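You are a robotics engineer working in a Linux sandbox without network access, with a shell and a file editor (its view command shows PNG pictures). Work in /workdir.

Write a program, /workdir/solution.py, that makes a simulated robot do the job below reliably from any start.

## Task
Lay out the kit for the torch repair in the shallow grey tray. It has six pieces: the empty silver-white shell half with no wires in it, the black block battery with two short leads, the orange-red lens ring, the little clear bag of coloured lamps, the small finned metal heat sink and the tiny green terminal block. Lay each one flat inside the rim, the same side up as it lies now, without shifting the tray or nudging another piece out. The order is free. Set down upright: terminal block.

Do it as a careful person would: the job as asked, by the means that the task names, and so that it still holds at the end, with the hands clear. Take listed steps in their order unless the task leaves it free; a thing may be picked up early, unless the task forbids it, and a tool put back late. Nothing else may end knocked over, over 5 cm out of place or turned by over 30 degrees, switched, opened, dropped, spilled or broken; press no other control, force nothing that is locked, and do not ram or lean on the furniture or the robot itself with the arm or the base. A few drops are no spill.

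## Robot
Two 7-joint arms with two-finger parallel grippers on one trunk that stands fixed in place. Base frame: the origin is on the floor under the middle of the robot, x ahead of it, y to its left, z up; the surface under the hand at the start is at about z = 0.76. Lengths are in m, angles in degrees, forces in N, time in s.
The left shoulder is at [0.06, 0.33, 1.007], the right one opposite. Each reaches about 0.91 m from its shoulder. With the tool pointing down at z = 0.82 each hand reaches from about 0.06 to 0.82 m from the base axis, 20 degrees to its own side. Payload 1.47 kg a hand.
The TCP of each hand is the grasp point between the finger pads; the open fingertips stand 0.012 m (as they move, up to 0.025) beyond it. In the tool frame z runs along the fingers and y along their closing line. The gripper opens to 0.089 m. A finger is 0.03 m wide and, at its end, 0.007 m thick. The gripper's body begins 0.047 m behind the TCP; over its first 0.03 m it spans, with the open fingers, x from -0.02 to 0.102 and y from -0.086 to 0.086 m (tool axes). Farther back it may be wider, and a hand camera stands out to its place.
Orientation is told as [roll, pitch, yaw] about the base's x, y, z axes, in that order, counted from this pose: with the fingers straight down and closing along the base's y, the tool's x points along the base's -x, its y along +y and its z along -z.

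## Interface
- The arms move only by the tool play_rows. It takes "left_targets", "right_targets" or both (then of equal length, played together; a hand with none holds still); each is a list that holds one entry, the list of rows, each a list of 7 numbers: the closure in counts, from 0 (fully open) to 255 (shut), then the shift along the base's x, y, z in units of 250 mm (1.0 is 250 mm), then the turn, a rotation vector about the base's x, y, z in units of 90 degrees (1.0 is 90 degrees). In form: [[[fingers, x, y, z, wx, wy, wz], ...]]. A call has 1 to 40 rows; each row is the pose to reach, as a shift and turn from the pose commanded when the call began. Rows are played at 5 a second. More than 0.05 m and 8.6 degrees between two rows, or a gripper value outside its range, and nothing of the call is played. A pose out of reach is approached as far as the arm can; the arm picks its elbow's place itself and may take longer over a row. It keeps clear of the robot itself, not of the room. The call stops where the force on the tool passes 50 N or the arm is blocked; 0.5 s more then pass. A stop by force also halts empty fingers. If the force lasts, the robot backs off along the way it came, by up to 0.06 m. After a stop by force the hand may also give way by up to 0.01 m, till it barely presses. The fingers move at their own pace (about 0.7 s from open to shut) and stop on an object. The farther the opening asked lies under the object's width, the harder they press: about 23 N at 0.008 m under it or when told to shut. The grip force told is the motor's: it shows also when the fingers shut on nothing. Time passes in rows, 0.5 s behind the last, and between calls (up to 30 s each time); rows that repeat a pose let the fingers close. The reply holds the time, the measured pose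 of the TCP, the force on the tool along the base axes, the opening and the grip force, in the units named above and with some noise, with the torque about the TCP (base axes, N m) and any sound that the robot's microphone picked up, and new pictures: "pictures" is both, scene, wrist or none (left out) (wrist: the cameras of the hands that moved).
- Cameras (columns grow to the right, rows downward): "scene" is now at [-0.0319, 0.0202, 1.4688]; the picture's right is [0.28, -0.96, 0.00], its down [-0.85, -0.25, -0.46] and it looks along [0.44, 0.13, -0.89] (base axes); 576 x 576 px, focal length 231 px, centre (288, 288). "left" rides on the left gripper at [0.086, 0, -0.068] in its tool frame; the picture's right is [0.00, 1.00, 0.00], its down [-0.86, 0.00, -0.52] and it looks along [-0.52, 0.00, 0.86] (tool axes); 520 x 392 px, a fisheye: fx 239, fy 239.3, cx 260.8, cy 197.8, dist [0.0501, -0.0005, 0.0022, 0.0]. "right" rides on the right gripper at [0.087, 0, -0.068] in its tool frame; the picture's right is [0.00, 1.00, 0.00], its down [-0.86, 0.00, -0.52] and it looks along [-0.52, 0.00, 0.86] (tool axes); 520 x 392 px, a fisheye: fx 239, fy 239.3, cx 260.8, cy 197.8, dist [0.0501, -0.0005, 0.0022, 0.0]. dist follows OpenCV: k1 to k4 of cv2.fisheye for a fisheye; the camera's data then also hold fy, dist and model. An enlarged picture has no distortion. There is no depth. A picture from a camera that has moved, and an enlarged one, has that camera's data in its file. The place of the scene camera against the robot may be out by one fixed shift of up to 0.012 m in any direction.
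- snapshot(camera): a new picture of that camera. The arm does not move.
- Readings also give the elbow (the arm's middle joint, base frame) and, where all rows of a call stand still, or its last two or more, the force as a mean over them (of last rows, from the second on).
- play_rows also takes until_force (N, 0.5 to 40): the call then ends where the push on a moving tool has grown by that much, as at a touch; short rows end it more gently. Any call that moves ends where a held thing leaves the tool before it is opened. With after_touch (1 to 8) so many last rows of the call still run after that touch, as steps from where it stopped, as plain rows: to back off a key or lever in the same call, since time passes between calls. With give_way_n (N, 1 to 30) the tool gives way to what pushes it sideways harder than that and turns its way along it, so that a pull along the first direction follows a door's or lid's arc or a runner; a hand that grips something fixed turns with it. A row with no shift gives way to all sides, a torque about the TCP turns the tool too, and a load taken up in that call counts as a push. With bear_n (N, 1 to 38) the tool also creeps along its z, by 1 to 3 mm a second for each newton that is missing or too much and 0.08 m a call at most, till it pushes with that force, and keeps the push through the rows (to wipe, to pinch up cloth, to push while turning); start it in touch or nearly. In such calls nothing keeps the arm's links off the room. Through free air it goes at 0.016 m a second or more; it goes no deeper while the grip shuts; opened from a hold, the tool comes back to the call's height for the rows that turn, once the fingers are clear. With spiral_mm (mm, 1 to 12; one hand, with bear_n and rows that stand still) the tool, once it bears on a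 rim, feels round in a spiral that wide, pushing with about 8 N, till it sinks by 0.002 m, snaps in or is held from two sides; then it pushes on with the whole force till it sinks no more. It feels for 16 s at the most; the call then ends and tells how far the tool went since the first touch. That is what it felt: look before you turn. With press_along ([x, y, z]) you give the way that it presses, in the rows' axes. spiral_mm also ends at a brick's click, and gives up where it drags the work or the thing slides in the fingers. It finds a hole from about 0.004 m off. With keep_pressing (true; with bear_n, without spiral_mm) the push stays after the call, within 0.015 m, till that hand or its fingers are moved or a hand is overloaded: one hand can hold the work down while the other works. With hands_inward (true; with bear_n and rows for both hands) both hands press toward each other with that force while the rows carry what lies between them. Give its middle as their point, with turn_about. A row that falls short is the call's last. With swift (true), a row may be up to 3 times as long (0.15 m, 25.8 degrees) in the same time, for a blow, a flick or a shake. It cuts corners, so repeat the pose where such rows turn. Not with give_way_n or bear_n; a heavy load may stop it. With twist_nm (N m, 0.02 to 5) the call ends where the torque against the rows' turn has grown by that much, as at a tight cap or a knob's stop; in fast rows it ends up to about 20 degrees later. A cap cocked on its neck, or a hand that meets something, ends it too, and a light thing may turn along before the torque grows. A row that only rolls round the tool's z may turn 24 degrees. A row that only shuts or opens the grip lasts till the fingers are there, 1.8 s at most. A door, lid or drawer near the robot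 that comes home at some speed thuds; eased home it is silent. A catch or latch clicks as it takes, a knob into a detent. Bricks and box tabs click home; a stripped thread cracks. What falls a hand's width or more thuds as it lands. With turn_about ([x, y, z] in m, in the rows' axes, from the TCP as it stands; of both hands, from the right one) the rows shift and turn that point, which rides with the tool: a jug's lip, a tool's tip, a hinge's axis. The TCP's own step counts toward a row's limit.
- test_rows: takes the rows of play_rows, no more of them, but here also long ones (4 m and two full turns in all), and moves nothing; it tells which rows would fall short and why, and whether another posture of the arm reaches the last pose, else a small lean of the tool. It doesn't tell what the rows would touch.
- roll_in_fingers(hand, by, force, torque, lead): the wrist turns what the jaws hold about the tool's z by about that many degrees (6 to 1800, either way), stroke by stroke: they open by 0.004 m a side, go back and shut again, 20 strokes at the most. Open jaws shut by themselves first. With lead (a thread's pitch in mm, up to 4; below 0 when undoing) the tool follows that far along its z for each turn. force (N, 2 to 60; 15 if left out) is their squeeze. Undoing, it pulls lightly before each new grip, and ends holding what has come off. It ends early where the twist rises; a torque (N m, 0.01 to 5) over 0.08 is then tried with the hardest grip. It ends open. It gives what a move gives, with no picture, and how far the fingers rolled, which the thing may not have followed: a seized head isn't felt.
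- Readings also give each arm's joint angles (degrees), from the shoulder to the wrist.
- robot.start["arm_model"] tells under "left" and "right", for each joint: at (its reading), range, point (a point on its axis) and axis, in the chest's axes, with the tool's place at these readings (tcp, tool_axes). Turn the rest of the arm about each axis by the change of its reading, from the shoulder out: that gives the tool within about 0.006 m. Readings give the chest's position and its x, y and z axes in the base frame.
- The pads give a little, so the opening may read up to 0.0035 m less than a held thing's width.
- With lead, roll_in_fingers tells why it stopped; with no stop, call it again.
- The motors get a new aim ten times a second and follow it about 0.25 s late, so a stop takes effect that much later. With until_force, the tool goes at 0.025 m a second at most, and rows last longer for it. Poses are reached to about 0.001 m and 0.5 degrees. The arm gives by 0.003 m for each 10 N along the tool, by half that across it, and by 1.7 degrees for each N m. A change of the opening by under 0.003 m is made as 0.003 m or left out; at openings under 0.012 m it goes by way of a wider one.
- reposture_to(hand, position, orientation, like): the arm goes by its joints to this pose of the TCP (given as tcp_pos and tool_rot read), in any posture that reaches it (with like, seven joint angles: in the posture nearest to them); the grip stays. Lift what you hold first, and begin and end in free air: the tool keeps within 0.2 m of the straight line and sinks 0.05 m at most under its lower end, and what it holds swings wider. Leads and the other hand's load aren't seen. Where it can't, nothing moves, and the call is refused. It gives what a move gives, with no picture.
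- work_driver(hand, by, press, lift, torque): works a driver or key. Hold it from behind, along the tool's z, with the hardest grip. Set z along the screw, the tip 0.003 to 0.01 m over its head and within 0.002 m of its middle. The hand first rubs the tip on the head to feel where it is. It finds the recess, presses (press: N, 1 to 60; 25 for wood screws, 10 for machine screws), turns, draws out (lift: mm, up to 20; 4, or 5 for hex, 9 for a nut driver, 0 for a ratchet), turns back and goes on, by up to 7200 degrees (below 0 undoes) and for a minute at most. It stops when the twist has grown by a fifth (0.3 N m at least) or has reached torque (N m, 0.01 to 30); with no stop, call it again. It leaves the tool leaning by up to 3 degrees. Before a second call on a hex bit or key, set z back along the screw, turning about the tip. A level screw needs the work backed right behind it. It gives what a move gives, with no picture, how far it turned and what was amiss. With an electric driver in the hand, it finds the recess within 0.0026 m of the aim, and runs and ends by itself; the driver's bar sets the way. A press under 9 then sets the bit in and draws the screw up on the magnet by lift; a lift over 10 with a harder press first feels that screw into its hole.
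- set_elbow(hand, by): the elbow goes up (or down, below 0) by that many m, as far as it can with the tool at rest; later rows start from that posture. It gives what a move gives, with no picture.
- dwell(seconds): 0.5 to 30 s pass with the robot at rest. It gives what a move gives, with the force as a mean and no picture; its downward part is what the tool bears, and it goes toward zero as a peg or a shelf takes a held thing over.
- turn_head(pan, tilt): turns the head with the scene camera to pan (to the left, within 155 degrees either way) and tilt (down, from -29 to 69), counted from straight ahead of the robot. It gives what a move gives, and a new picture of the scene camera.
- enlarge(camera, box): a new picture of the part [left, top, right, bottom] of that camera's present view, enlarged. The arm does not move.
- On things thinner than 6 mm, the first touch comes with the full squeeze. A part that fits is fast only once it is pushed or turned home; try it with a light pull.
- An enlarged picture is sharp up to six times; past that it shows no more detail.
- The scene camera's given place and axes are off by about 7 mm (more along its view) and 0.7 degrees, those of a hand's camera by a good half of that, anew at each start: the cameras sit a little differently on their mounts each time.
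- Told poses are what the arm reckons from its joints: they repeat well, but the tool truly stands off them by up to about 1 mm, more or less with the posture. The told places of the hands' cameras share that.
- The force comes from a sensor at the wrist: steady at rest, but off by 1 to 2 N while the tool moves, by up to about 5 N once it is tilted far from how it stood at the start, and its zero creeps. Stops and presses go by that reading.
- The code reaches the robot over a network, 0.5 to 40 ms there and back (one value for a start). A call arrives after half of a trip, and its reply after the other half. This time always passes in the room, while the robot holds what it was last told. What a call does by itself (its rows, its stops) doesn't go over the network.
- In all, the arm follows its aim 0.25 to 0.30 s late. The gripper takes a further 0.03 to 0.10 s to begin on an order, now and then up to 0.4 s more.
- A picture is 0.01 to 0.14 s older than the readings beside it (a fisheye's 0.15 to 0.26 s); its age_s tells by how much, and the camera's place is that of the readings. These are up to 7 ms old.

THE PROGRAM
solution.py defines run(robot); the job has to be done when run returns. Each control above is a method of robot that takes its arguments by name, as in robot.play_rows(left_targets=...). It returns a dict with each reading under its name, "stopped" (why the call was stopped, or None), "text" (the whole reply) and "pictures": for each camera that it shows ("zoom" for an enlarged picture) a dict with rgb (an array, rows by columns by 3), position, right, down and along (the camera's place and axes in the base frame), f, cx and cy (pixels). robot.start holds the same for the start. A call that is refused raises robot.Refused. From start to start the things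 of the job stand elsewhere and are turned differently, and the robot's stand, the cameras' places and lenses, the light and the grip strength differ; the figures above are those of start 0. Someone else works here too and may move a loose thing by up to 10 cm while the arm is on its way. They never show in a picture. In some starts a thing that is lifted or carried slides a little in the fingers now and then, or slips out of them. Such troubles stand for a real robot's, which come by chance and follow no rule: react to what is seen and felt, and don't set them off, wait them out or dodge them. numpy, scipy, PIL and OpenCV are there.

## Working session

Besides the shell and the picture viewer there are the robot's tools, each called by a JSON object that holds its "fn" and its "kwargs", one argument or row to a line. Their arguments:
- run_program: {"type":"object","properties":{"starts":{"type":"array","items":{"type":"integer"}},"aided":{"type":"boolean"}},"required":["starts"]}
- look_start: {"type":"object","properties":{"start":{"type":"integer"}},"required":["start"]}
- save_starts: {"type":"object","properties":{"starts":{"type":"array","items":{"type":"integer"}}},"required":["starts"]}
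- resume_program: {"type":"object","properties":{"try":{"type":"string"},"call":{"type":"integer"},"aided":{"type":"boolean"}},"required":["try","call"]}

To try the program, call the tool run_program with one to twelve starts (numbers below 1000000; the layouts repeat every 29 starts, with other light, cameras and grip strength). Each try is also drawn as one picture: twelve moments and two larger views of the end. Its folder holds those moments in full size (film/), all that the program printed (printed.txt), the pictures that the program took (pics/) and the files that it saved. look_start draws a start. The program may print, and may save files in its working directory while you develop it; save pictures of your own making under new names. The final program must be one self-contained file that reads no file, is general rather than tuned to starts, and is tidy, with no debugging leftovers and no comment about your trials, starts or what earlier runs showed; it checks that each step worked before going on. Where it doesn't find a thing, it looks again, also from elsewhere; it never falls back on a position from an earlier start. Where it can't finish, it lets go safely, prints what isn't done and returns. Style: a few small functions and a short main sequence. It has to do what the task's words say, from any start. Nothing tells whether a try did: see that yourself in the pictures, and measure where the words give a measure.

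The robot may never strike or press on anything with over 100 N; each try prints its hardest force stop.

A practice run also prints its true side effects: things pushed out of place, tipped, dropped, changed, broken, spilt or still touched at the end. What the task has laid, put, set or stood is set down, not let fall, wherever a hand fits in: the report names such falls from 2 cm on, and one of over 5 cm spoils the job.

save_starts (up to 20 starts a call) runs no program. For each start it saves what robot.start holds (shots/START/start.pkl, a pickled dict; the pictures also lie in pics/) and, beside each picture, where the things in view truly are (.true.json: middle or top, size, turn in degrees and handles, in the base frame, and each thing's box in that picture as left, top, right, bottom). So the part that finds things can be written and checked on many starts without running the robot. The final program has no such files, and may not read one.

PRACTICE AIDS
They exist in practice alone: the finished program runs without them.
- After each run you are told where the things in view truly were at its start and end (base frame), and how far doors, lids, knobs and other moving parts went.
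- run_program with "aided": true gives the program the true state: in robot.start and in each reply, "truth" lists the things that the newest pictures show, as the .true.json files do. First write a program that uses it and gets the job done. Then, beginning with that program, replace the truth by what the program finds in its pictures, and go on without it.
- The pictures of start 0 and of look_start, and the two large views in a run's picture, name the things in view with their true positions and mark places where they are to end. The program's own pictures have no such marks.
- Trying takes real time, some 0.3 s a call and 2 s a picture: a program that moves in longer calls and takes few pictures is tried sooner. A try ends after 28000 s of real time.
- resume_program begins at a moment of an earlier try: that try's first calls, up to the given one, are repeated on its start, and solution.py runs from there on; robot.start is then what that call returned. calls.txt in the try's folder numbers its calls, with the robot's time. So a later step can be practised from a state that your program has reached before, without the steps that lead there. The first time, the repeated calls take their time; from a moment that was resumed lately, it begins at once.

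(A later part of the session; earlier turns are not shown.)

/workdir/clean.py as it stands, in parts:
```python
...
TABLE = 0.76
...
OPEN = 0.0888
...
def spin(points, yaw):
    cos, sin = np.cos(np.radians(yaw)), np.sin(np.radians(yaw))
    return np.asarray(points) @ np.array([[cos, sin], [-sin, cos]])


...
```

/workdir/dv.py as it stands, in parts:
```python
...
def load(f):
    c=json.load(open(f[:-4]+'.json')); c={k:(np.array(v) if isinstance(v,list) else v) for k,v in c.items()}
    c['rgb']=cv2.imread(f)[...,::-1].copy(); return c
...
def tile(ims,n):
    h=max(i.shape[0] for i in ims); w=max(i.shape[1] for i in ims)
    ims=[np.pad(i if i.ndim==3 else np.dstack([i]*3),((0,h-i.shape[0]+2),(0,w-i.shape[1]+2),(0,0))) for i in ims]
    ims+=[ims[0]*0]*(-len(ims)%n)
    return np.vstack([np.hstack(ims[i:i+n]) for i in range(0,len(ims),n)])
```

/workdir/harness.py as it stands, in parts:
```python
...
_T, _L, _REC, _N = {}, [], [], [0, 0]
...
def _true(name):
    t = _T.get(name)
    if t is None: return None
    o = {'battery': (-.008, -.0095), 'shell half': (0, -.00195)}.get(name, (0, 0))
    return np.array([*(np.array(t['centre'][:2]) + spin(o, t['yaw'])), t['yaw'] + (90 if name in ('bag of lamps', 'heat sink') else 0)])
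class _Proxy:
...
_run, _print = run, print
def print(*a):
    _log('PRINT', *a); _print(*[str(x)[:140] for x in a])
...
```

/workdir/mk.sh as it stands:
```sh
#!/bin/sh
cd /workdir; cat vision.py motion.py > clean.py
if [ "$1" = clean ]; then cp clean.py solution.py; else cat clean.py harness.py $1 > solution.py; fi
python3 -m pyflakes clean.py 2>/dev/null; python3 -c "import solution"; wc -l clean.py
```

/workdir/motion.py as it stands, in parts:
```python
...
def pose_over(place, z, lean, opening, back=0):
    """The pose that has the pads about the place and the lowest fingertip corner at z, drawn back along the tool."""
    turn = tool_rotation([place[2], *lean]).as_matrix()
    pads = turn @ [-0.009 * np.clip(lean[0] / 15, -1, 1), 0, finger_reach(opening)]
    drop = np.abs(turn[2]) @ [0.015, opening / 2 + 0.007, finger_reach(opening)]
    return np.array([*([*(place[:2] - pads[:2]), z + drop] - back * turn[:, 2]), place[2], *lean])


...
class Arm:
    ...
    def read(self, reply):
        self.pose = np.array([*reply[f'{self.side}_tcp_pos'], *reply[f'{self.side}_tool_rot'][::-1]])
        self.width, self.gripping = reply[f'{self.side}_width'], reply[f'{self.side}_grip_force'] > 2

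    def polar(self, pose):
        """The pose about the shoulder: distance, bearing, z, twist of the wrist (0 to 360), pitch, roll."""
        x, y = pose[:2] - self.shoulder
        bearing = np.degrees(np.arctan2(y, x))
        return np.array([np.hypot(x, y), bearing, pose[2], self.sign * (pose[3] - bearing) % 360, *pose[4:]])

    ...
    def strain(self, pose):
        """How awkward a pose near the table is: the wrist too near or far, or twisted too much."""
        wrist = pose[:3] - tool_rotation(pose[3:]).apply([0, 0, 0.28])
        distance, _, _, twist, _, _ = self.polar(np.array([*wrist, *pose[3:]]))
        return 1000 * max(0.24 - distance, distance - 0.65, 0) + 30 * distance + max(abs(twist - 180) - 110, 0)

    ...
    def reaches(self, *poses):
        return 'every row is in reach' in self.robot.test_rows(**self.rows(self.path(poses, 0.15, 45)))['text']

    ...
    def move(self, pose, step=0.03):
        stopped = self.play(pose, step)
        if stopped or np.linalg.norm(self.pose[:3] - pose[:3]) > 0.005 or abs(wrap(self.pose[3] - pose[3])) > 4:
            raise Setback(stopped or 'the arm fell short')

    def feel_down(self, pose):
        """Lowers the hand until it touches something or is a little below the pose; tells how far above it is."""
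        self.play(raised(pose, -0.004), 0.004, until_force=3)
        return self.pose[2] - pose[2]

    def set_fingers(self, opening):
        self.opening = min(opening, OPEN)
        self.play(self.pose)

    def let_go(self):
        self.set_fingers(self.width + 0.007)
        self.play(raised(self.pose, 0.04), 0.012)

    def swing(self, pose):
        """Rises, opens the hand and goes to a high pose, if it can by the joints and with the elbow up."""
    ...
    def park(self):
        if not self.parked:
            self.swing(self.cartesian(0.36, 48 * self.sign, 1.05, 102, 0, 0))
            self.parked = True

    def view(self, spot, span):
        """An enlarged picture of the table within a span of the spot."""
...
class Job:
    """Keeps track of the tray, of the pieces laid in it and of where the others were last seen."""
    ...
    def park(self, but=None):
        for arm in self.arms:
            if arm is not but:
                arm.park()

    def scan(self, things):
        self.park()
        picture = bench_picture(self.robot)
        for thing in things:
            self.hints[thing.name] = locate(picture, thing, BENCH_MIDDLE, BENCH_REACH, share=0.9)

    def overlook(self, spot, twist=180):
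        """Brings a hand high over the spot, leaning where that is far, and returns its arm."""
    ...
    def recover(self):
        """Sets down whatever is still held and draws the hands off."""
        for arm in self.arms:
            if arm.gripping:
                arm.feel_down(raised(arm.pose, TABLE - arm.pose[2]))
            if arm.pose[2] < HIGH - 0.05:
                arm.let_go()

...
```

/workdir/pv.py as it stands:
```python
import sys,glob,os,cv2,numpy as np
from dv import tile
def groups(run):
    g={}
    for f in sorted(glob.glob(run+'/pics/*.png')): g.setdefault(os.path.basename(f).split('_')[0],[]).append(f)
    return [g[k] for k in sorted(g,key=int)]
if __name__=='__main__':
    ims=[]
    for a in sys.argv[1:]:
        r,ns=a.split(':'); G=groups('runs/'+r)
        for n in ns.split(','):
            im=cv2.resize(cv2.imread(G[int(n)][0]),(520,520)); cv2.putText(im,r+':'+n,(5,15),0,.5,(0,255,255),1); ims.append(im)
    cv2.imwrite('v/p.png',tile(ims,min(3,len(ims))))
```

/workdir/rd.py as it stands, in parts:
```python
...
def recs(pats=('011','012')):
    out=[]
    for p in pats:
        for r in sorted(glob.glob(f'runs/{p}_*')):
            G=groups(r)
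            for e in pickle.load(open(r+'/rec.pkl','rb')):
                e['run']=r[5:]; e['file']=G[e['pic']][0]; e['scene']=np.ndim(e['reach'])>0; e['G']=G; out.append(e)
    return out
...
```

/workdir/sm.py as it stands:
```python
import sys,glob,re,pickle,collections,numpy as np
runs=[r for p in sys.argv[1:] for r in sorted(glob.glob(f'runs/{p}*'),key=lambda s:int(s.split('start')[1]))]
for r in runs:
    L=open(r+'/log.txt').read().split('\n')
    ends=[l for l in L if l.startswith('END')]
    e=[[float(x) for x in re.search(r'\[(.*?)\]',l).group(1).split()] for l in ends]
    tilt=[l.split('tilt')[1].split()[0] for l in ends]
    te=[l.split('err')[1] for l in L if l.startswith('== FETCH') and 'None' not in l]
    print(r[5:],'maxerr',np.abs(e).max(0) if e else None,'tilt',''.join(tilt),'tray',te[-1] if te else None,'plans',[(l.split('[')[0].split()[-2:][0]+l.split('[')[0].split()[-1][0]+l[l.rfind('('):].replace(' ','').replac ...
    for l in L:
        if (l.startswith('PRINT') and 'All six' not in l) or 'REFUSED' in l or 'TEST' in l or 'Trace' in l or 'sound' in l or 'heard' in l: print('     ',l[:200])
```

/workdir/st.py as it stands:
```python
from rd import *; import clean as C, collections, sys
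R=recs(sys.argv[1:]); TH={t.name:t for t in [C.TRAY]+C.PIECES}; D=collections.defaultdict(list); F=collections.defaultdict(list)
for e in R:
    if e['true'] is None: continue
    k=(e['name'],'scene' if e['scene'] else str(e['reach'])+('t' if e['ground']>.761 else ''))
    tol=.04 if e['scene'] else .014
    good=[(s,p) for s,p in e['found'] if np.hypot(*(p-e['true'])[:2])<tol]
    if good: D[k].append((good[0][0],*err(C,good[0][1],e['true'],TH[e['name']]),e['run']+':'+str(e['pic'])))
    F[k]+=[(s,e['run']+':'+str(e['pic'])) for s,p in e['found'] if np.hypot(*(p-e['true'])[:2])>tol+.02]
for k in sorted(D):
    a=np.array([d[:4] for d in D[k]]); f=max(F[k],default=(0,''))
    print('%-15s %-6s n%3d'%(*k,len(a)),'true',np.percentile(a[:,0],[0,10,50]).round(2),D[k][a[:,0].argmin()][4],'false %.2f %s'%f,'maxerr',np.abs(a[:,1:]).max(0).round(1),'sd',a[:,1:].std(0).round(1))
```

```bash
cd /workdir && python3 sm.py 015; python3 st.py 015; grep -n -m40 -A30 "FETCH heat sink" runs/015_start17/log.txt | cut -c1-230 | head -75
```

```text
015_start9 maxerr [3.9 1.9 1. ] tilt 000000 tray  [-0.6  1.8  0.8] plans ['29r', '43l(20,0)', '28r', '36l', '19l', '26r']
015_start12 maxerr [2. 2. 0.] tilt 000000 tray  [ 0.3 -1.4 -0.1] plans ['34r', '43l(20,0)', '29r', '29l', '28l(-10,0)', '28r']
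      61 reposture_to REFUSED it found no way there; nothing moved {'hand': 'left', 'position': [0.6732236432419115, 0.038037837597424656, 0.9457087903431528], 'orientation': [0.0, 20.0, 176.75886126183445]
015_start14 maxerr [3.2 3.7 1. ] tilt 000000 tray  [ 0.1 -0.6 -0.3] plans ['26r', '29r', '37l(15,0)', '26r', '22l', '22l', '32r']
      PRINT Setback with the heat sink: the heat sink is not where it was expected
015_start15 maxerr [4. 3. 1.] tilt 000000 tray  [-0.1  2.2 -0.9] plans ['23l', '24l', '38l(15,0)', '33l', '32r', '23l', '31r']
      PRINT Setback with the heat sink: the heat sink is not where it was expected
015_start16 maxerr [0.8 2.4 0. ] tilt 000000 tray  [-0.8  0.7 -0. ] plans ['25r', '42r(20,0)', '25r', '29r', '26l', '25r']
015_start17 maxerr [54.5 85.3 84. ] tilt 9000000 tray  [ 0.6  2.3 -0.6] plans ['27l', '28l', '43l(20,0)', '28l', '27r', '24l', '26l', '28r', '28r']
      PRINT Setback with the heat sink: stopped in row 4 (left hand): the held thing left the tool; the commanded pose is now the measured one
      PRINT Setback with the heat sink: stopped in row 7 (left hand): the held thing left the tool; the commanded pose is now the measured one
      PRINT Setback with the heat sink: the heat sink is nowhere to be seen
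      PRINT Setback with the heat sink: the heat sink is nowhere to be seen
      PRINT Setback with the heat sink: the heat sink is nowhere to be seen
      PRINT Setback with the shell half: the shell half is not where it was expected
      PRINT Setback with the terminal block: stopped in row 4 (right hand): the held thing left the tool; the commanded pose is now the measured one
      PRINT Not laid in the tray: heat sink.
015_start18 maxerr [1.4 2.4 1. ] tilt 000000 tray  [-1.2  0.6 -1.1] plans ['27r', '43l(30,0)', '25l', '29r', '21l', '32r']
015_start19 maxerr [1.5 2.8 1. ] tilt 000000 tray  [-0.5 -0.   0.5] plans ['29r', '38l(15,0)', '30r', '33l', '22l', '25r']
015_start20 maxerr [0.9 1.  1. ] tilt 000000 tray  [ 1.3  0.1 -0.4] plans ['28r', '38l(20,0)', '31l', '49l', '24l', '29r', '28r', '28r']
      PRINT Setback with the terminal block: the terminal block is not where it was expected
      PRINT Setback with the terminal block: stopped in row 7 (right hand): the held thing left the tool; the commanded pose is now the measured one
bag of lamps    0.008  n  9 true [0.31 0.35 0.44] 015_start12:47 false 0.00  maxerr [1.8 2.  3.9] sd [1.  0.8 1.7]
bag of lamps    0.02   n  9 true [0.48 0.51 0.61] 015_start12:45 false 0.02 015_start16:45 maxerr [1.8 2.  3.3] sd [1.  0.7 1.7]
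bag of lamps    0.025t n 27 true [0.56 0.6  0.69] 015_start19:65 false 0.04 015_start17:180 maxerr [1.7 2.8 3.4] sd [0.9 1.4 1.6]
bag of lamps    0.115  n  9 true [0.66 0.67 0.69] 015_start14:47 false 0.08 015_start16:43 maxerr [1.7 2.4 3.2] sd [1.2 1.1 1.3]
bag of lamps    scene  n  9 true [0.69 0.69 0.71] 015_start16:11 false 0.17 015_start20:11 maxerr [17.7 17.4  3.2] sd [6.7 7.1 1.5]
battery         0.008  n  9 true [0.85 0.86 0.87] 015_start19:39 false 0.00  maxerr [2.1 1.6 3.3] sd [1.1 0.7 1.7]
battery         0.02   n  9 true [0.85 0.86 0.87] 015_start19:37 false 0.02 015_start9:37 maxerr [1.6 1.7 3.3] sd [1.1 0.8 1.2]
battery         0.025t n 36 true [0.52 0.69 0.87] 015_start17:180 false 0.11 015_start9:41 maxerr [2.2 3.7 5. ] sd [0.9 1.7 1.6]
battery         0.115  n  9 true [0.78 0.79 0.81] 015_start19:35 false 0.53 015_start12:35 maxerr [4.1 2.3 4.3] sd [1.7 0.9 2.1]
battery         scene  n  9 true [0.78 0.82 0.92] 015_start12:11 false 0.57 015_start16:11 maxerr [23.8 18.   3.3] sd [9.5 9.8 1.4]
heat sink       0.008  n 10 true [0.41 0.43 0.49] 015_start20:23 false 0.00  maxerr [2.3 3.1 5.4] sd [1.4 1.2 2.5]
heat sink       0.02   n 10 true [0.43 0.44 0.54] 015_start20:21 false 0.09 015_start15:21 maxerr [2.9 2.4 4.9] sd [1.3 0.8 2.4]
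heat sink       0.025t n 48 true [0.36 0.4  0.49] 015_start16:41 false 0.34 015_start9:65 maxerr [4.1 3.  6.7] sd [1.7 1.2 2.7]
heat sink       0.115  n 16 true [0.22 0.23 0.57] 015_start17:132 false 0.35 015_start17:33 maxerr [ 2.6  3.8 10. ] sd [1.4 1.8 3.4]
heat sink       scene  n 11 true [0.3  0.3  0.55] 015_start17:44 false 0.42 015_start9:11 maxerr [ 9.5 23.5  7.6] sd [ 6.2 13.2  3.3]
lens ring       0.008  n  9 true [0.51 0.51 0.58] 015_start15:35 false 0.00  maxerr [2.  1.4 0.2] sd [0.9 0.9 0.2]
lens ring       0.02   n  9 true [0.55 0.56 0.61] 015_start15:33 false 0.00  maxerr [1.8 1.4 0.2] sd [1.  0.8 0.2]
lens ring       0.025t n 45 true [0.74 0.76 0.82] 015_start15:61 false 0.03 015_start15:61 maxerr [3.2 2.6 0.4] sd [1.4 1.1 0.3]
lens ring       0.115  n  9 true [0.78 0.78 0.81] 015_start18:27 false 0.11 015_start9:27 maxerr [2.2 1.8 0.2] sd [1.1 0.9 0.2]
lens ring       scene  n  9 true [0.49 0.49 0.51] 015_start20:11 false 0.14 015_start16:11 maxerr [17.2 29.2  0.2] sd [ 8.3 13.8  0.1]
shell half      0.008  n  9 true [0.46 0.46 0.58] 015_start15:59 false 0.00  maxerr [2.8 0.7 1.6] sd [0.9 0.5 0.8]
shell half      0.02   n  9 true [0.53 0.55 0.64] 015_start15:57 false 0.17 015_start17:184 maxerr [2.  1.2 1.4] sd [0.8 0.6 0.7]
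shell half      0.025t n 18 true [0.62 0.68 0.74] 015_start18:57 false 0.00  maxerr [2.5 2.8 1.7] sd [0.8 1.4 0.8]
shell half      0.115  n 10 true [0.63 0.64 0.68] 015_start20:51 false 0.39 015_start14:55 maxerr [2.3 1.9 1.6] sd [1.3 1.  0.6]
shell half      scene  n  9 true [0.49 0.52 0.56] 015_start9:11 false 0.48 015_start16:11 maxerr [34.1 29.7  9.6] sd [13.4 20.8  3.7]
terminal block  0.008  n 11 true [0.66 0.67 0.81] 015_start17:198 false 0.00  maxerr [1.5 1.4 4. ] sd [0.9 0.8 2. ]
terminal block  0.02   n 11 true [0.78 0.82 0.85] 015_start18:61 false 0.02 015_start20:61 maxerr [1.8 1.6 4. ] sd [0.9 0.9 2. ]
terminal block  0.025t n  9 true [0.68 0.74 0.81] 015_start9:65 false 0.00  maxerr [1.3 3.6 5.5] sd [0.8 1.6 3.1]
terminal block  0.115  n 12 true [0.73 0.73 0.77] 015_start18:59 false 0.00  maxerr [ 2.7  2.  10. ] sd [1.2 1.3 3.3]
terminal block  scene  n  9 true [0.61 0.68 0.75] 015_start9:11 false 0.34 015_start9:11 maxerr [21.4  8.3 10. ] sd [6.7 4.5 4.2]
tray            0.02   n 18 true [0.78 0.8  0.82] 015_start17:15 false 0.00  maxerr [3.6 3.  1.5] sd [1.6 1.7 0.7]
tray            0.025  n 53 true [0.74 0.78 0.8 ] 015_start17:192 false 0.00  maxerr [3.8 2.8 1. ] sd [1.9 1.4 0.6]
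tray            0.115  n  9 true [0.8  0.8  0.83] 015_start15:13 false 0.40 015_start12:13 maxerr [4.1 2.6 0.9] sd [2.  1.3 0.5]
tray            scene  n  6 true [0.68 0.69 0.75] 015_start20:11 false 0.50 015_start15:11 maxerr [13.3 28.9  1.5] sd [ 9.2 16.9  0.8]
16:== FETCH heat sink tray [  0.3546   0.1103 152.3909] err [ 0.6  2.3 -0.6]
17-26 repo l 0  [0.4046, -0.0925, 0.9518] [-0.1, -0.1, 129.1] 0.0887 0.0 [0.3, -0.2, 0.1] [50, 15, 1, 100, 0, 65, 0] 41.3 
18-   LOC pic19 heat sink 0.115 need 0.40 [('0.57', [1.2, 1.3, -0.2]), ('0.24', [-72.7, -62.5, -38.8]), ('0.22', [-35.1, 51.5, 57.6])] 0.7s
19-30 repo l 0  [0.4146, -0.0975, 0.9525] [-0.1, -0.2, 111.8] 0.0887 0.0 [0.1, 0.1, -0.1] [48, 17, 3, 98, -1, 66, -17] 44.1 
20-   PLAN heat sink 27 left [  0.414  -0.097 111.77 ] [  0.283   0.131 152.391] (0, 0)
21-32 play l 5  [0.4136, -0.0968, 0.8195] [0.2, 0.0, 111.9] 0.0887 0.0 [0.1, 0.0, 0.2] [49, 26, 2, 107, -1, 46, -17] 45.8 
22-   LOC pic21 heat sink 0.02 need 0.36 [('0.49', [-0.2, 0.1, 3.6]), ('0.25', [-1.8, -8.8, -15.6]), ('0.23', [-1.0, 11.4, 11.3])] 0.2s
23-36 play l 1  [0.4139, -0.0972, 0.8199] [0.2, 0.0, 111.9] 0.036 0.1 [0.0, 0.0, 0.2] [49, 26, 2, 107, -1, 47, -17] 48.3 
24-37 play l 4 F [0.417, -0.0983, 0.8064] [-0.3, 0.2, 115.4] 0.036 0.1 [0.0, 0.1, 0.2] [50, 28, 1, 107, -1, 45, -14] 49.7 
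25-   LOC pic23 heat sink 0.008 need 0.28 [('0.43', [-0.9, 1.0, -0.2])] 0.1s
26-41 play l 7 F [0.4155, -0.0985, 0.7841] [0.2, -0.1, 115.4] 0.036 0.1 [-0.1, 0.0, 0.5] [49, 30, 1, 107, -1, 42, -14] 52.9 stopped in row 7 (left hand): the force on the tool changed by as much as was asked; the c
27-42 play l 1  [0.4163, -0.0985, 0.7855] [0.2, 0.0, 115.9] 0.036 0.0 [0.1, -0.2, 0.2] [49, 30, 1, 107, 0, 42, -14] 53.6 
28-43 play l 1  [0.4158, -0.0981, 0.7856] [0.0, 0.0, 115.9] 0.0221 19.6 [0.0, -0.1, 0.3] [49, 30, 1, 108, -1, 42, -13] 55.1 
29-44 play l 4  [0.4163, -0.0979, 0.825] [-0.1, 0.1, 115.4] 0.0133 0.0 [0.2, 0.2, -0.2] [49, 26, 1, 107, -1, 47, -14] 56.7 stopped in row 4 (left hand): the held thing left the tool; the commanded pose is now the 
30-PRINT Setback with the heat sink: stopped in row 4 (left hand): the held thing left the tool; the commanded pose is now the measured one
31-45 play l 1  [0.4163, -0.0978, 0.825] [0.0, 0.1, 115.4] 0.0201 0.0 [-0.1, 0.1, 0.0] [49, 26, 1, 107, -1, 47, -14] 57.4 
32-46 play l 4  [0.4165, -0.098, 0.8655] [-0.1, 0.1, 115.4] 0.0201 0.0 [-0.1, 0.0, 0.0] [49, 22, 2, 105, -1, 53, -14] 58.8 
33:== FETCH heat sink tray [  0.3546   0.1103 152.3909] err [ 0.6  2.3 -0.6]
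34-47 play l 3  [0.4158, -0.0978, 0.9399] [-0.1, 0.1, 115.4] 0.0201 0.0 [0.0, -0.1, -0.3] [48, 18, 2, 99, -1, 63, -14] 59.9 
35-48 play l 1  [0.4158, -0.0981, 0.9395] [-0.1, 0.1, 115.4] 0.0887 0.0 [0.0, -0.1, 0.0] [48, 18, 2, 99, -1, 63, -14] 61.2 
36-49 repo l 0  [0.4152, -0.0957, 0.9518] [-0.1, 0.8, 129.8] 0.0887 0.0 [0.1, -0.1, 0.0] [49, 16, 1, 99, 0, 64, 0] 62.2 
37-   LOC pic25 heat sink 0.115 need 0.40 [('0.46', [2.5, 2.4, 3.0]), ('0.24', [-15.7, 51.7, 62.7]), ('0.22', [-34.4, -66.9, -29.8])] 0.6s
38-53 repo l 0  [0.4253, -0.1213, 0.9517] [0.2, 0.0, 105.9] 0.0887 0.0 [0.2, -0.1, 0.0] [50, 22, 1, 90, 0, 68, -23] 65.1 
39-   PLAN heat sink 28 left [  0.425  -0.121 105.989] [  0.283   0.131 152.391] (0, 0)
40-55 play l 5  [0.4246, -0.1209, 0.8202] [-0.2, -0.1, 106.0] 0.0887 0.1 [0.2, 0.1, 0.5] [50, 31, 2, 100, -1, 49, -22] 66.7 
41-   LOC pic27 heat sink 0.02 need 0.36 [('0.44', [2.9, 0.7, 4.9]), ('0.23', [0.2, 11.1, 20.3]), ('0.22', [2.3, -11.1, -12.4])] 0.2s
42-59 play l 1  [0.4246, -0.1208, 0.8207] [-0.2, 0.0, 106.0] 0.036 0.0 [0.1, 0.0, 0.2] [50, 30, 2, 100, -1, 49, -22] 69.4 
43-60 play l 4 F [0.4272, -0.1208, 0.8054] [-0.1, -0.1, 108.1] 0.036 0.1 [0.2, 0.0, 0.2] [50, 32, 1, 100, -1, 48, -20] 70.7 
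44-   LOC pic29 heat sink 0.008 need 0.28 [('0.44', [2.3, 1.4, 4.9])] 0.1s
45-64 play l 7 F [0.4265, -0.1201, 0.784] [-0.1, -0.1, 108.1] 0.036 0.2 [0.2, 0.1, 0.8] [50, 34, 1, 101, -1, 45, -20] 74.0 stopped in row 7 (left hand): the force on the tool changed by as much as was asked; the c
46-65 play l 1  [0.4263, -0.1202, 0.785] [0.0, 0.4, 107.6] 0.036 0.0 [0.1, 0.0, 0.1] [49, 34, 2, 102, -1, 44, -21] 74.7 
47-66 play l 1  [0.4263, -0.1201, 0.7849] [0.0, 0.4, 107.6] 0.0221 19.7 [0.2, -0.1, 0.1] [49, 34, 2, 102, -1, 44, -21] 76.4 
48-67 play l 4  [0.427, -0.1203, 0.8257] [0.3, 0.0, 108.1] 0.0221 19.9 [0.1, 0.3, -0.2] [49, 30, 2, 100, -1, 50, -20] 77.7 
49-68 play l 12  [0.3577, 0.023, 0.8256] [-0.2, 0.0, 132.1] 0.0136 0.1 [0.2, -0.2, 0.3] [48, 5, -2, 137, 0, 38, -2] 79.5 stopped in row 7 (left hand): the held thing left the tool; the commanded pose is now the 
50-PRINT Setback with the heat sink: stopped in row 7 (left hand): the held thing left the tool; the commanded pose is now the measured one
51-69 play l 1  [0.3576, 0.0231, 0.8256] [-0.2, 0.0, 132.2] 0.0204 0.0 [0.2, -0.1, 0.3] [48, 5, -2, 137, 0, 38, -2] 80.2 
52-70 play l 4  [0.3573, 0.0236, 0.8661] [-0.3, 0.0, 132.2] 0.0204 0.0 [0.0, 0.0, 0.1] [48, 0, -2, 135, 0, 45, -2] 81.6 
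53:== FETCH heat sink tray [  0.3546   0.1103 152.3909] err [ 0.6  2.3 -0.6]
54-71 play l 3  [0.3574, 0.0233, 0.9396] [-0.3, 0.0, 132.2] 0.0204 0.0 [0.0, -0.1, -0.1] [47, -6, -1, 129, 0, 58, -2] 82.7 
55-72 play l 1  [0.3575, 0.023, 0.9398] [-0.3, 0.0, 132.2] 0.0887 0.0 [0.1, -0.1, 0.1] [47, -6, -1, 128, 0, 58, -2] 84.0 
56-73 repo l 0  [0.3571, 0.0236, 0.9523] [-0.3, -0.1, 134.2] 0.0887 0.0 [0.0, 0.1, 0.1] [47, -7, -1, 127, 0, 60, 0] 84.8 
57-   LOC pic31 heat sink 0.115 need 0.40 [('0.31', [-1.1, -3.8, -3.5]), ('0.29', [-0.7, 5.8, -3.5]), ('0.17', [-23.2, 109.5, -65.9])] 0.7s
58-77 repo l 0  [0.4176, -0.1123, 0.9521] [-0.1, 4.6, 129.0] 0.0887 0.1 [-0.1, -0.1, 0.1] [49, 16, 3, 100, -1, 59, 1] 87.8 
59-   LOC pic33 heat sink 0.115 need 0.40 [('0.35', [195.9, 236.2, -87.1]), ('0.22', [82.7, 255.7, 4.2]), ('0.21', [133.0, 146.5, -81.3])] 0.7s
60-81 repo l 0  [0.3014, 0.5972, 1.0498] [0.1, 0.2, 149.8] 0.0887 0.1 [-0.1, 0.1, 0.2] [-45, -23, -2, 126, -1, 77, -77] 92.8 
61-   LOC pic44 heat sink [0.32 0.55] need 0.36 [('0.33', [-310.9, 160.9, -57.4]), ('0.30', [1.2, -18.2, 2.3]), ('0.30', [-127.4, 261.1, -40.1])] 4.6s
62-93 repo l 0  [0.3104, 0.4398, 0.9521] [0.1, -0.2, -156.4] 0.0887 0.1 [0.2, 0.2, 0.1] [4, -43, -24, 153, -17, 69, 16] 102.0 
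63-   LOC pic46 heat sink 0.115 need 0.40 [('0.26', [-348.6, 3.5, 21.6]), ('0.22', [-363.6, -2.0, -65.1]), ('0.18', [-372.2, -239.3, -71.7])] 0.7s
64-97 repo l 0  [0.3098, 0.2193, 0.9519] [-0.4, 0.0, 156.1] 0.0887 0.1 [0.2, 0.1, 0.3] [-4, -44, 24, 153, 17, 69, -16] 105.3 
65-   LOC pic48 heat sink 0.115 need 0.40 [('0.28', [-283.5, 25.9, 15.8]), ('0.27', [-265.7, 26.3, -3.5]), ('0.22', [-311.5, 15.6, 10.0])] 0.7s
66-101 repo l 0  [0.3099, -0.0001, 0.9518] [0.0, -0.3, 127.1] 0.0887 0.0 [0.0, -0.1, 0.3] [52, -9, 1, 130, 0, 60, 0] 108.9 
67-   LOC pic50 heat sink 0.115 need 0.40 [('0.22', [0.9, -1.8, 10.0]), ('0.20', [-33.9, 112.8, -5.4]), ('0.19', [-41.3, -69.4, 42.8])] 0.7s
68-105 repo l 0  [0.3001, 0.5982, 1.0505] [0.1, 0.0, 150.1] 0.0887 0.0 [0.2, 0.0, 0.6] [-45, -23, -2, 126, -1, 78, -77] 113.3 
69-106 repo r 0  [0.3099, -0.2193, 0.9521] [0.2, 0.1, -156.1] 0.0887 0.1 [-0.1, -0.3, -0.1] [-4, -44, 24, 153, 18, 69, -16] 115.2 
70-   LOC pic52 heat sink 0.115 need 0.40 [('0.25', [309.7, 166.4, 64.0]), ('0.19', [134.6, 148.7, -79.4]), ('0.17', [178.1, 158.8, -18.9])] 0.7s
71-110 repo r 0  [0.3099, -0.4401, 0.9524] [-0.2, -0.1, 156.1] 0.0887 0.0 [-0.2, 0.1, -0.4] [4, -44, -24, 153, -17, 69, 16] 118.5 
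72-   LOC pic54 heat sink 0.115 need 0.40 [('0.30', [313.1, 164.3, 65.9]), ('0.19', [485.4, 89.9, -64.0]), ('0.19', [495.1, 93.7, -67.9])] 0.7s
73-114 repo r 0  [0.3014, -0.5977, 1.0503] [0.0, -0.2, -150.0] 0.0887 0.1 [-0.1, -0.1, -0.2] [-45, -23, -2, 126, -1, 77, -77] 122.8 
74-115 repo l 0  [0.5201, 0.4396, 0.9522] [-0.1, 0.1, -166.6] 0.0887 0.0 [0.0, 0.1, 0.4] [-18, 2, 5, 118, 0, 61, 0] 125.2 
75-   LOC pic56 heat sink 0.115 need 0.40 [('0.22', [-368.2, 18.9, -59.4]), ('0.21', [-347.8, 3.6, 25.4]), ('0.20', [-422.2, 188.4, 31.2])] 0.7s
76-119 repo l 0  [0.5194, 0.2189, 0.9519] [0.0, -0.1, 166.7] 0.0887 0.1 [0.0, -0.1, 0.2] [-4, 2, 17, 118, -1, 61, 1] 128.2 
77-   LOC pic58 heat sink 0.115 need 0.40 [('0.31', [-332.5, 199.9, -53.6]), ('0.30', [-316.1, 174.3, -53.6]), ('0.29', [-343.7, 216.8, -57.4])] 0.7s
78-123 repo l 0  [0.5145, 0.0037, 0.9527] [0.2, 2.3, 144.5] 0.0887 0.2 [-0.1, -0.1, 0.5] [35, 16, 0, 100, 0, 62, 0] 131.4 
79-   LOC pic60 heat sink 0.115 need 0.40 [('0.34', [-117.4, 294.1, -28.5]), ('0.25', [-142.2, 291.6, 50.5]), ('0.22', [-200.1, 284.0, 35.1])] 0.7s
80-127 repo l 0  [0.3001, 0.5973, 1.05] [-0.1, 0.1, 149.9] 0.0887 0.1 [0.1, 0.1, 0.1] [-46, -23, -2, 126, -1, 77, -77] 135.5 
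81-128 repo r 0  [0.5204, -0.2191, 0.9514] [0.0, 0.0, -166.2] 0.0887 0.1 [-0.5, 0.1, -0.7] [6, 2, 7, 118, 0, 61, 0] 137.8 
82-   LOC pic62 heat sink 0.115 need 0.40 [('0.28', [206.8, 302.2, 13.9]), ('0.27', [197.5, 239.5, -79.4]), ('0.24', [202.6, 422.0, -11.2])] 0.7s
83-132 repo r 0  [0.5192, -0.4415, 0.9526] [-0.1, -0.1, 166.4] 0.0887 0.0 [-0.4, -0.2, -0.3] [-8, 2, -6, 118, 0, 61, 0] 140.8 
--
99:== FETCH heat sink tray [  0.3546   0.1103 152.3909] err [ 0.6  2.3 -0.6]
100-159 repo r 0  [0.3008, -0.5971, 1.0497] [0.1, -0.1, -150.0] 0.0887 0.2 [-0.4, -0.3, -0.4] [-45, -23, -2, 126, -1, 77, -77] 168.3 
101-   LOC pic85 heat sink [0.32 0.55] need 0.36 [('0.32', [-310.9, 160.9, -59.4]), ('0.30', [0.4, -17.8, 2.3]), ('0.29', [-127.2, 260.5, -38.2])] 4.6s
102-171 repo l 0  [0.3095, 0.4407, 0.9518] [-0.2, 0.0, -156.2] 0.0887 0.2 [-0.2, 0.2, 0.4] [4, -44, -24, 153, -18, 69, 16] 176.6 
103-   LOC pic87 heat sink 0.115 need 0.40 [('0.27', [-348.5, 3.1, 21.6]), ('0.23', [-363.1, -1.8, -59.4]), ('0.18', [-337.0, -4.5, 17.7])] 0.7s
104-175 repo l 0  [0.3099, 0.2207, 0.9521] [-0.3, 0.0, 156.1] 0.0887 0.0 [0.0, 0.4, 0.4] [-4, -44, 24, 153, 17, 69, -16] 180.0 
```

```bash
cd /workdir && python3 pv.py 015_start17:23,27,31,50 && grep -E "heat sink" runs/015_start17/log.txt | tail -2; python3 - <<'EOF'
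import pickle
R=pickle.load(open('runs/015_start17/rec.pkl','rb'))
print(R[-1]['truth']['heat sink']); print(R[-1]['truth']['terminal block']); print(R[-1]['truth']['battery'])
EOF
```

```text
PRINT Not laid in the tray: heat sink.
END heat sink [-54.5  85.3 -84. ] tilt 90 [0.76, 0.782]
{'name': 'used heat sink', 'centre': [0.292, 0.027, 0.771], 'size': [0.022, 0.02, 0.013], 'yaw': 159.0, 'tilt': 90, 'foot_top_z': [0.76, 0.782]}
{'name': 'terminal block', 'centre': [0.279, 0.096, 0.77], 'size': [0.02, 0.01, 0.013], 'yaw': 63.0, 'tilt': 0, 'foot_top_z': [0.764, 0.777]}
{'name': 'torch battery', 'centre': [0.313, 0.167, 0.774], 'size': [0.058, 0.041, 0.02], 'yaw': 63.0, 'tilt': 0, 'foot_top_z': [0.764, 0.784]}
```

View /workdir/v/p.png

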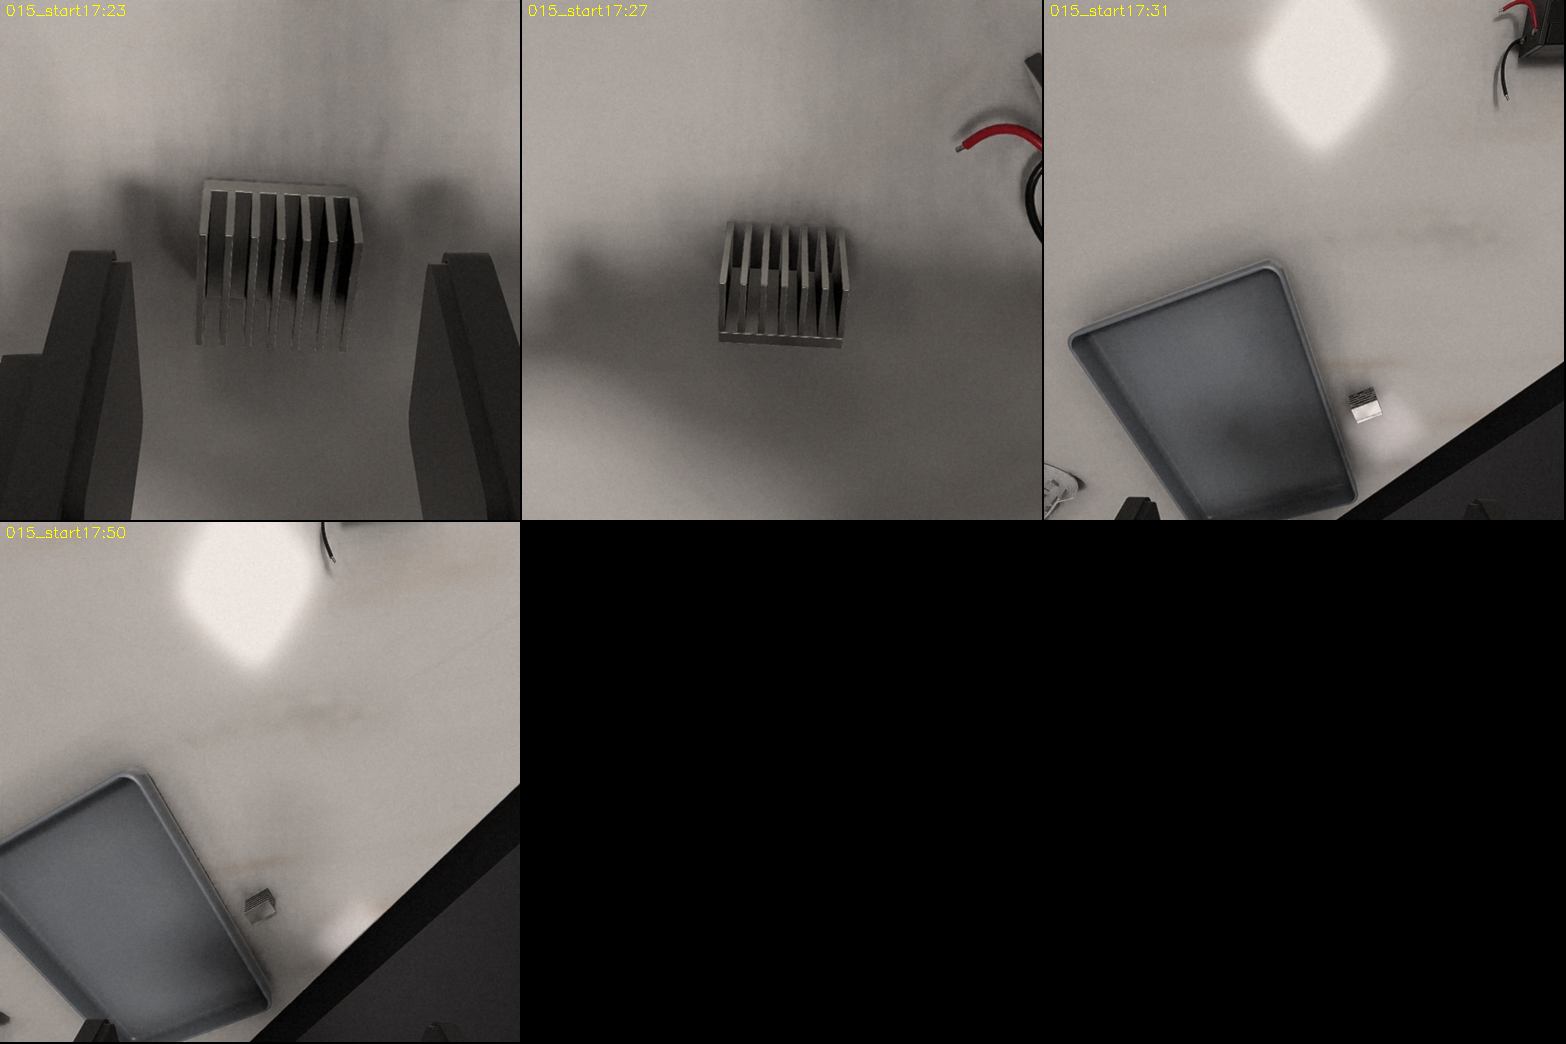

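```bash
cd /workdir && grep -l "left the tool" runs/*/log.txt runs/*/printed.txt 2>/dev/null | tr '\n' ' '; cat > sl.py <<'EOF'
import sys,glob,re,pickle,numpy as np
for p in sys.argv[1:]:
  for r in sorted(glob.glob(f'runs/{p}_*')):
    L=open(r+'/log.txt').read().split('\n'); R=pickle.load(open(r+'/rec.pkl','rb')); k=0
    for i,l in enumerate(L):
        if l.startswith('   LOC'): k+=1
        if 'left the tool' in l and not l.startswith('PRINT'):
            name=re.search('with the (.*?):',L[i+1]).group(1); a=R[k-1]['truth'][name]; b=R[k]['truth'][name]
            pos=eval(re.findall(r'\[.*?\]',l)[0]); yaw=eval(re.findall(r'\[.*?\]',l)[1])[2]
            d=np.array(b['centre'][:2])-pos[:2]; c,s=np.cos(np.radians(yaw)),np.sin(np.radians(yaw))
            print(r[5:],name,l.split()[3],'rows; stop',re.search(r'row (\d+)',l).group(1),'hand',pos,'moved from start %.0f'%(1000*np.hypot(*(np.array(pos[:2])-a['centre'][:2]))),'lands tool-xy',(np.array([c*d[0]+s*d[1],-s*d[0]+c*d[1]])*1000).round(),'tilt',a['tilt'],'->',b['tilt'],b['foot_top_z'])
EOF
python3 sl.py 011 012 015
```

```text
runs/012_start13/log.txt runs/012_start3/log.txt runs/012_start4/log.txt runs/012_start5/log.txt runs/015_start17/log.txt runs/015_start20/log.txt runs/008_start3/printed.txt runs/008_start4/printed.txt runs/008_start7/printed.txt runs/009_start12/printed.txt runs/012_start13/printed.txt runs/012_start3/printed.txt runs/012_start4/printed.txt runs/012_start5/printed.txt runs/015_start17/printed.txt runs/015_start20/printed.txt 012_start13 bag of lamps 22 rows; stop 11 hand [0.4619, -0.1394, 0.8244] moved from start 192 lands tool-xy [15.  4.] tilt 0 -> 0 [0.76, 0.772]
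012_start3 battery 10 rows; stop 3 hand [0.3372, -0.0514, 0.8241] moved from start 61 lands tool-xy [51. 24.] tilt 0 -> 0 [0.76, 0.78]
012_start4 battery 4 rows; stop 4 hand [0.3395, -0.1309, 0.826] moved from start 13 lands tool-xy [ 4. 19.] tilt 0 -> 0 [0.76, 0.78]
012_start5 terminal block 20 rows; stop 3 hand [0.4493, -0.2077, 0.8259] moved from start 41 lands tool-xy [-21.   8.] tilt 0 -> 0 [0.76, 0.773]
015_start17 heat sink 4 rows; stop 4 hand [0.4163, -0.0979, 0.825] moved from start 0 lands tool-xy [-28.   0.] tilt 0 -> 90 [0.76, 0.78]
015_start17 heat sink 12 rows; stop 7 hand [0.3577, 0.023, 0.8256] moved from start 162 lands tool-xy [47. 46.] tilt 90 -> 90 [0.76, 0.782]
015_start17 terminal block 18 rows; stop 4 hand [0.438, -0.1802, 0.8254] moved from start 64 lands tool-xy [-6. 45.] tilt 0 -> 0 [0.76, 0.773]
015_start20 terminal block 18 rows; stop 7 hand [0.4359, -0.1475, 0.8258] moved from start 117 lands tool-xy [-18.  41.] tilt 0 -> 0 [0.76, 0.773]
```

```bash
cd /workdir && python3 - <<'EOF'
from rd import *; from dv import tile
R=recs(['015']); ims=[]
for n,k in (('terminal block',8),('battery',4)):
  for e in [e for e in R if e['name']==n and not e['scene'] and e['reach']==.008][:k]:
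    im=cv2.imread(e['file']); h=len(im); ims.append(cv2.resize(im[h//10:-h//10,h//10:-h//10] if n[0]=='t' else im,(330,330)))
cv2.imwrite('v/p.png',tile(ims,4))
EOF
```

```text
(no output)
```

View /workdir/v/p.png

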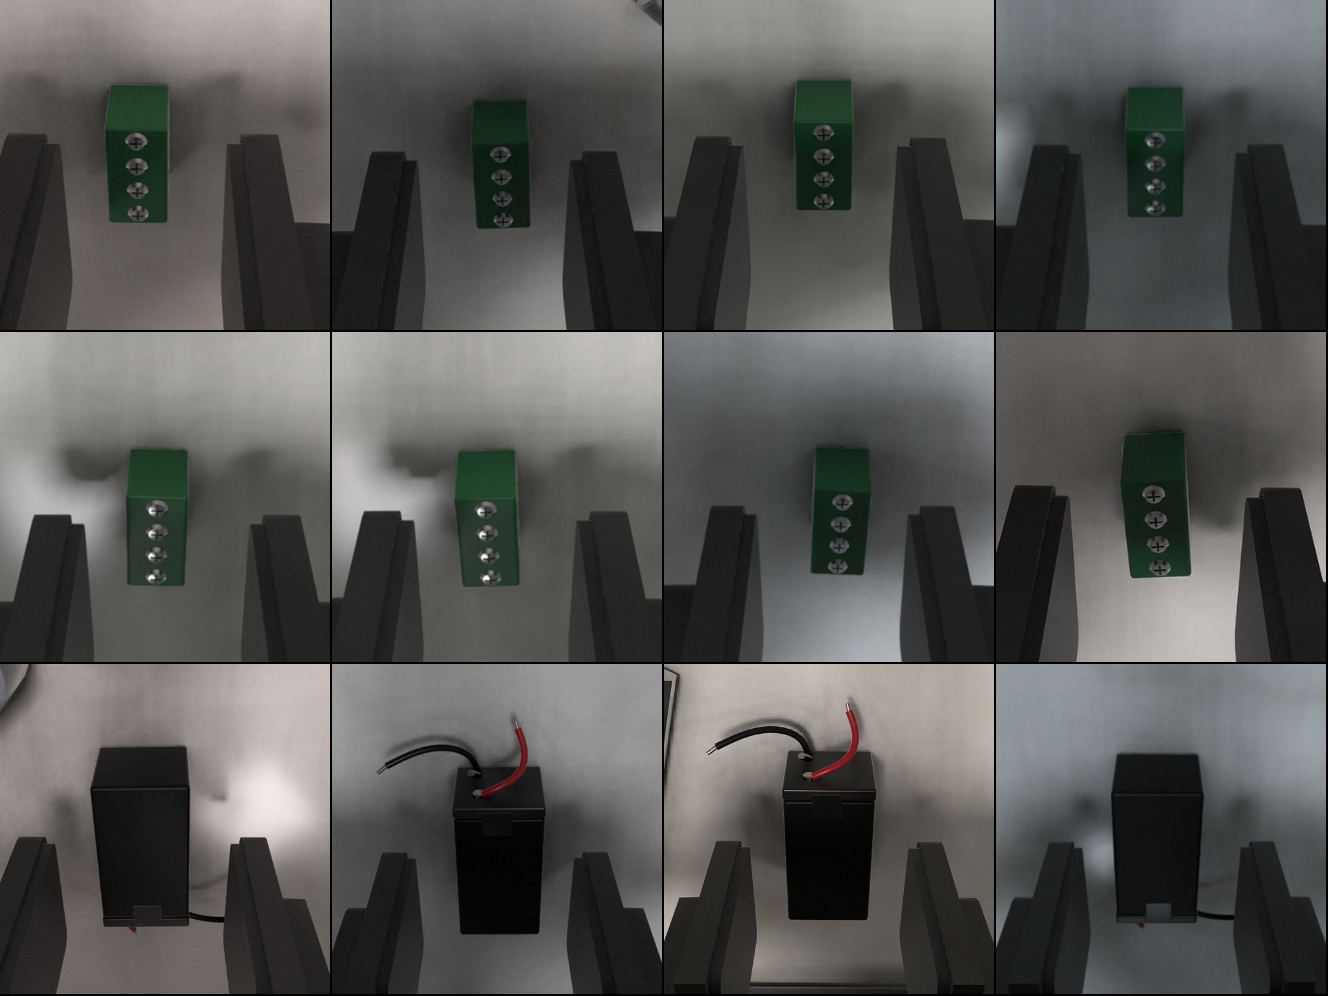

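```bash
cd /workdir && cat > x2.py <<'EOF'

# ---- experiment: roll pieces over and photograph each stance
_DATA = []
def _roll(job, name, yaw, width, goal, pitch=60):
    """grasp at the true centre with tool yaw, put at goal pitched; returns the put yaw"""
    c = np.array(_T[name]['centre'][:2]); width /= 1000
    start = np.array([*(c + spin([-0.009, 0], yaw) * 1), yaw])
    best = []
    for arm in job.arms:
        for gy in range(0, 360, 15):
            pick, put = pose_over(start, TABLE, (0, 0), width), pose_over([*goal, gy], TABLE, (pitch, 0), width)
            best.append((arm.strain(pick) + arm.strain(put) + abs(arm.polar(pick)[3] - arm.polar(put)[3]) / 20, arm.side, gy, arm))
    for cost, _, gy, arm in sorted(best, key=lambda b: b[:3])[:8]:
        end = np.array([*goal, gy]); job.park(but=arm)
        arm.swing(pose_over(start, TABLE, (0, 0), OPEN, back=.18))
        if arm.reaches(pose_over(start, TABLE, (0, 0), width), pose_over(start, TABLE + .04, (0, 0), width), pose_over(end, TABLE + .04, (pitch, 0), width), pose_over(end, TABLE, (pitch, 0), width)): break
    arm.move(pose_over(start, TABLE + .04, (0, 0), OPEN)); arm.set_fingers(width + .014)
    gap = arm.feel_down(pose_over(start, TABLE, (0, 0), arm.opening))
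    arm.move(pose_over(start, TABLE + gap + .0005, (0, 0), width)); arm.set_fingers(width - .008); w = arm.width
    arm.move(pose_over(start, TABLE + .03, (0, 0), width), .012); arm.move(pose_over(end, TABLE + .03, (pitch, 0), width), .025)
    gap2 = arm.feel_down(pose_over(end, TABLE, (pitch, 0), width)); job.robot.snapshot(camera=arm.side)
    arm.let_go(); job.robot.snapshot(camera=arm.side)
    _print(name, 'roll cost %.0f' % cost, arm.side, 'w', w, 'gaps %.4f %.4f' % (gap, gap2), _T[name]['tilt'], _T[name]['foot_top_z'], 'off', ((np.array(_T[name]['centre'][:2]) - goal) * 1000).round(), 'yaw', gy, _T[name]['yaw'])
    return gy
def _shots(job, name, stance, yaw):
    for twist in (180, 60, 300):
        c = np.array(_T[name]['centre'][:2]) + np.random.uniform(-.02, .02, 2)
        try: arm = job.overlook(c, twist)
        except Setback: continue
        for kind, span in (('high', .14), ('close', .045)):
            p = arm.view(c if kind == 'high' else np.array(_T[name]['centre'][:2]), span); _DATA.append(dict(pic=_N[1] - 1, cam={k: v for k, v in p.items() if k != 'rgb'}, name=name, stance=stance, yaw=yaw, kind=kind, truth=dict(_T[name])))
        c = np.array(_T[name]['centre'][:2]) + np.random.uniform(-.003, .003, 2)
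        try: arm.move(pose_over([*c, arm.pose[3]], TABLE + .048, (0, 0), OPEN))
        except Setback: continue
        p = arm.view(c, .045); _DATA.append(dict(pic=_N[1] - 1, cam={k: v for k, v in p.items() if k != 'rgb'}, name=name, stance=stance, yaw=yaw, kind='hover', truth=dict(_T[name])))
def run(robot):
    np.set_printoptions(suppress=True)
    robot = _Proxy(robot); job = Job(robot); job.scan([])
    np.random.seed(int(_T['heat sink']['centre'][0] * 1000))
    try:
        for name, wy, wx in (('heat sink', 22, 20), ('terminal block', 10, 20)):
            home = np.array(_T[name]['centre'][:2]); yaw = _true(name)[2] + 180 * np.random.randint(2)
            try:
                _shots(job, name, 'up', yaw)
                y = _roll(job, name, yaw, wy, home); _shots(job, name, 'end', y + 180)
                y = _roll(job, name, y + 180, wy, home); _shots(job, name, 'up', y)
                y = _roll(job, name, y + 90 + 180 * np.random.randint(2), wx, home); _shots(job, name, 'side', y + 180)
                y = _roll(job, name, y, wx, home); _shots(job, name, 'down', y + 90)
                y = _roll(job, name, y, wx, home); _shots(job, name, 'side', y)
                y = _roll(job, name, y, wx, home)
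            except Setback as s: _print(name, s); job.recover()
    finally:
        open('log.txt', 'w').write('\n'.join(_L) + '\n'); pickle.dump(_DATA, open('data.pkl', 'wb'))
EOF
./mk.sh x2.py
```

```text
576 clean.py
```

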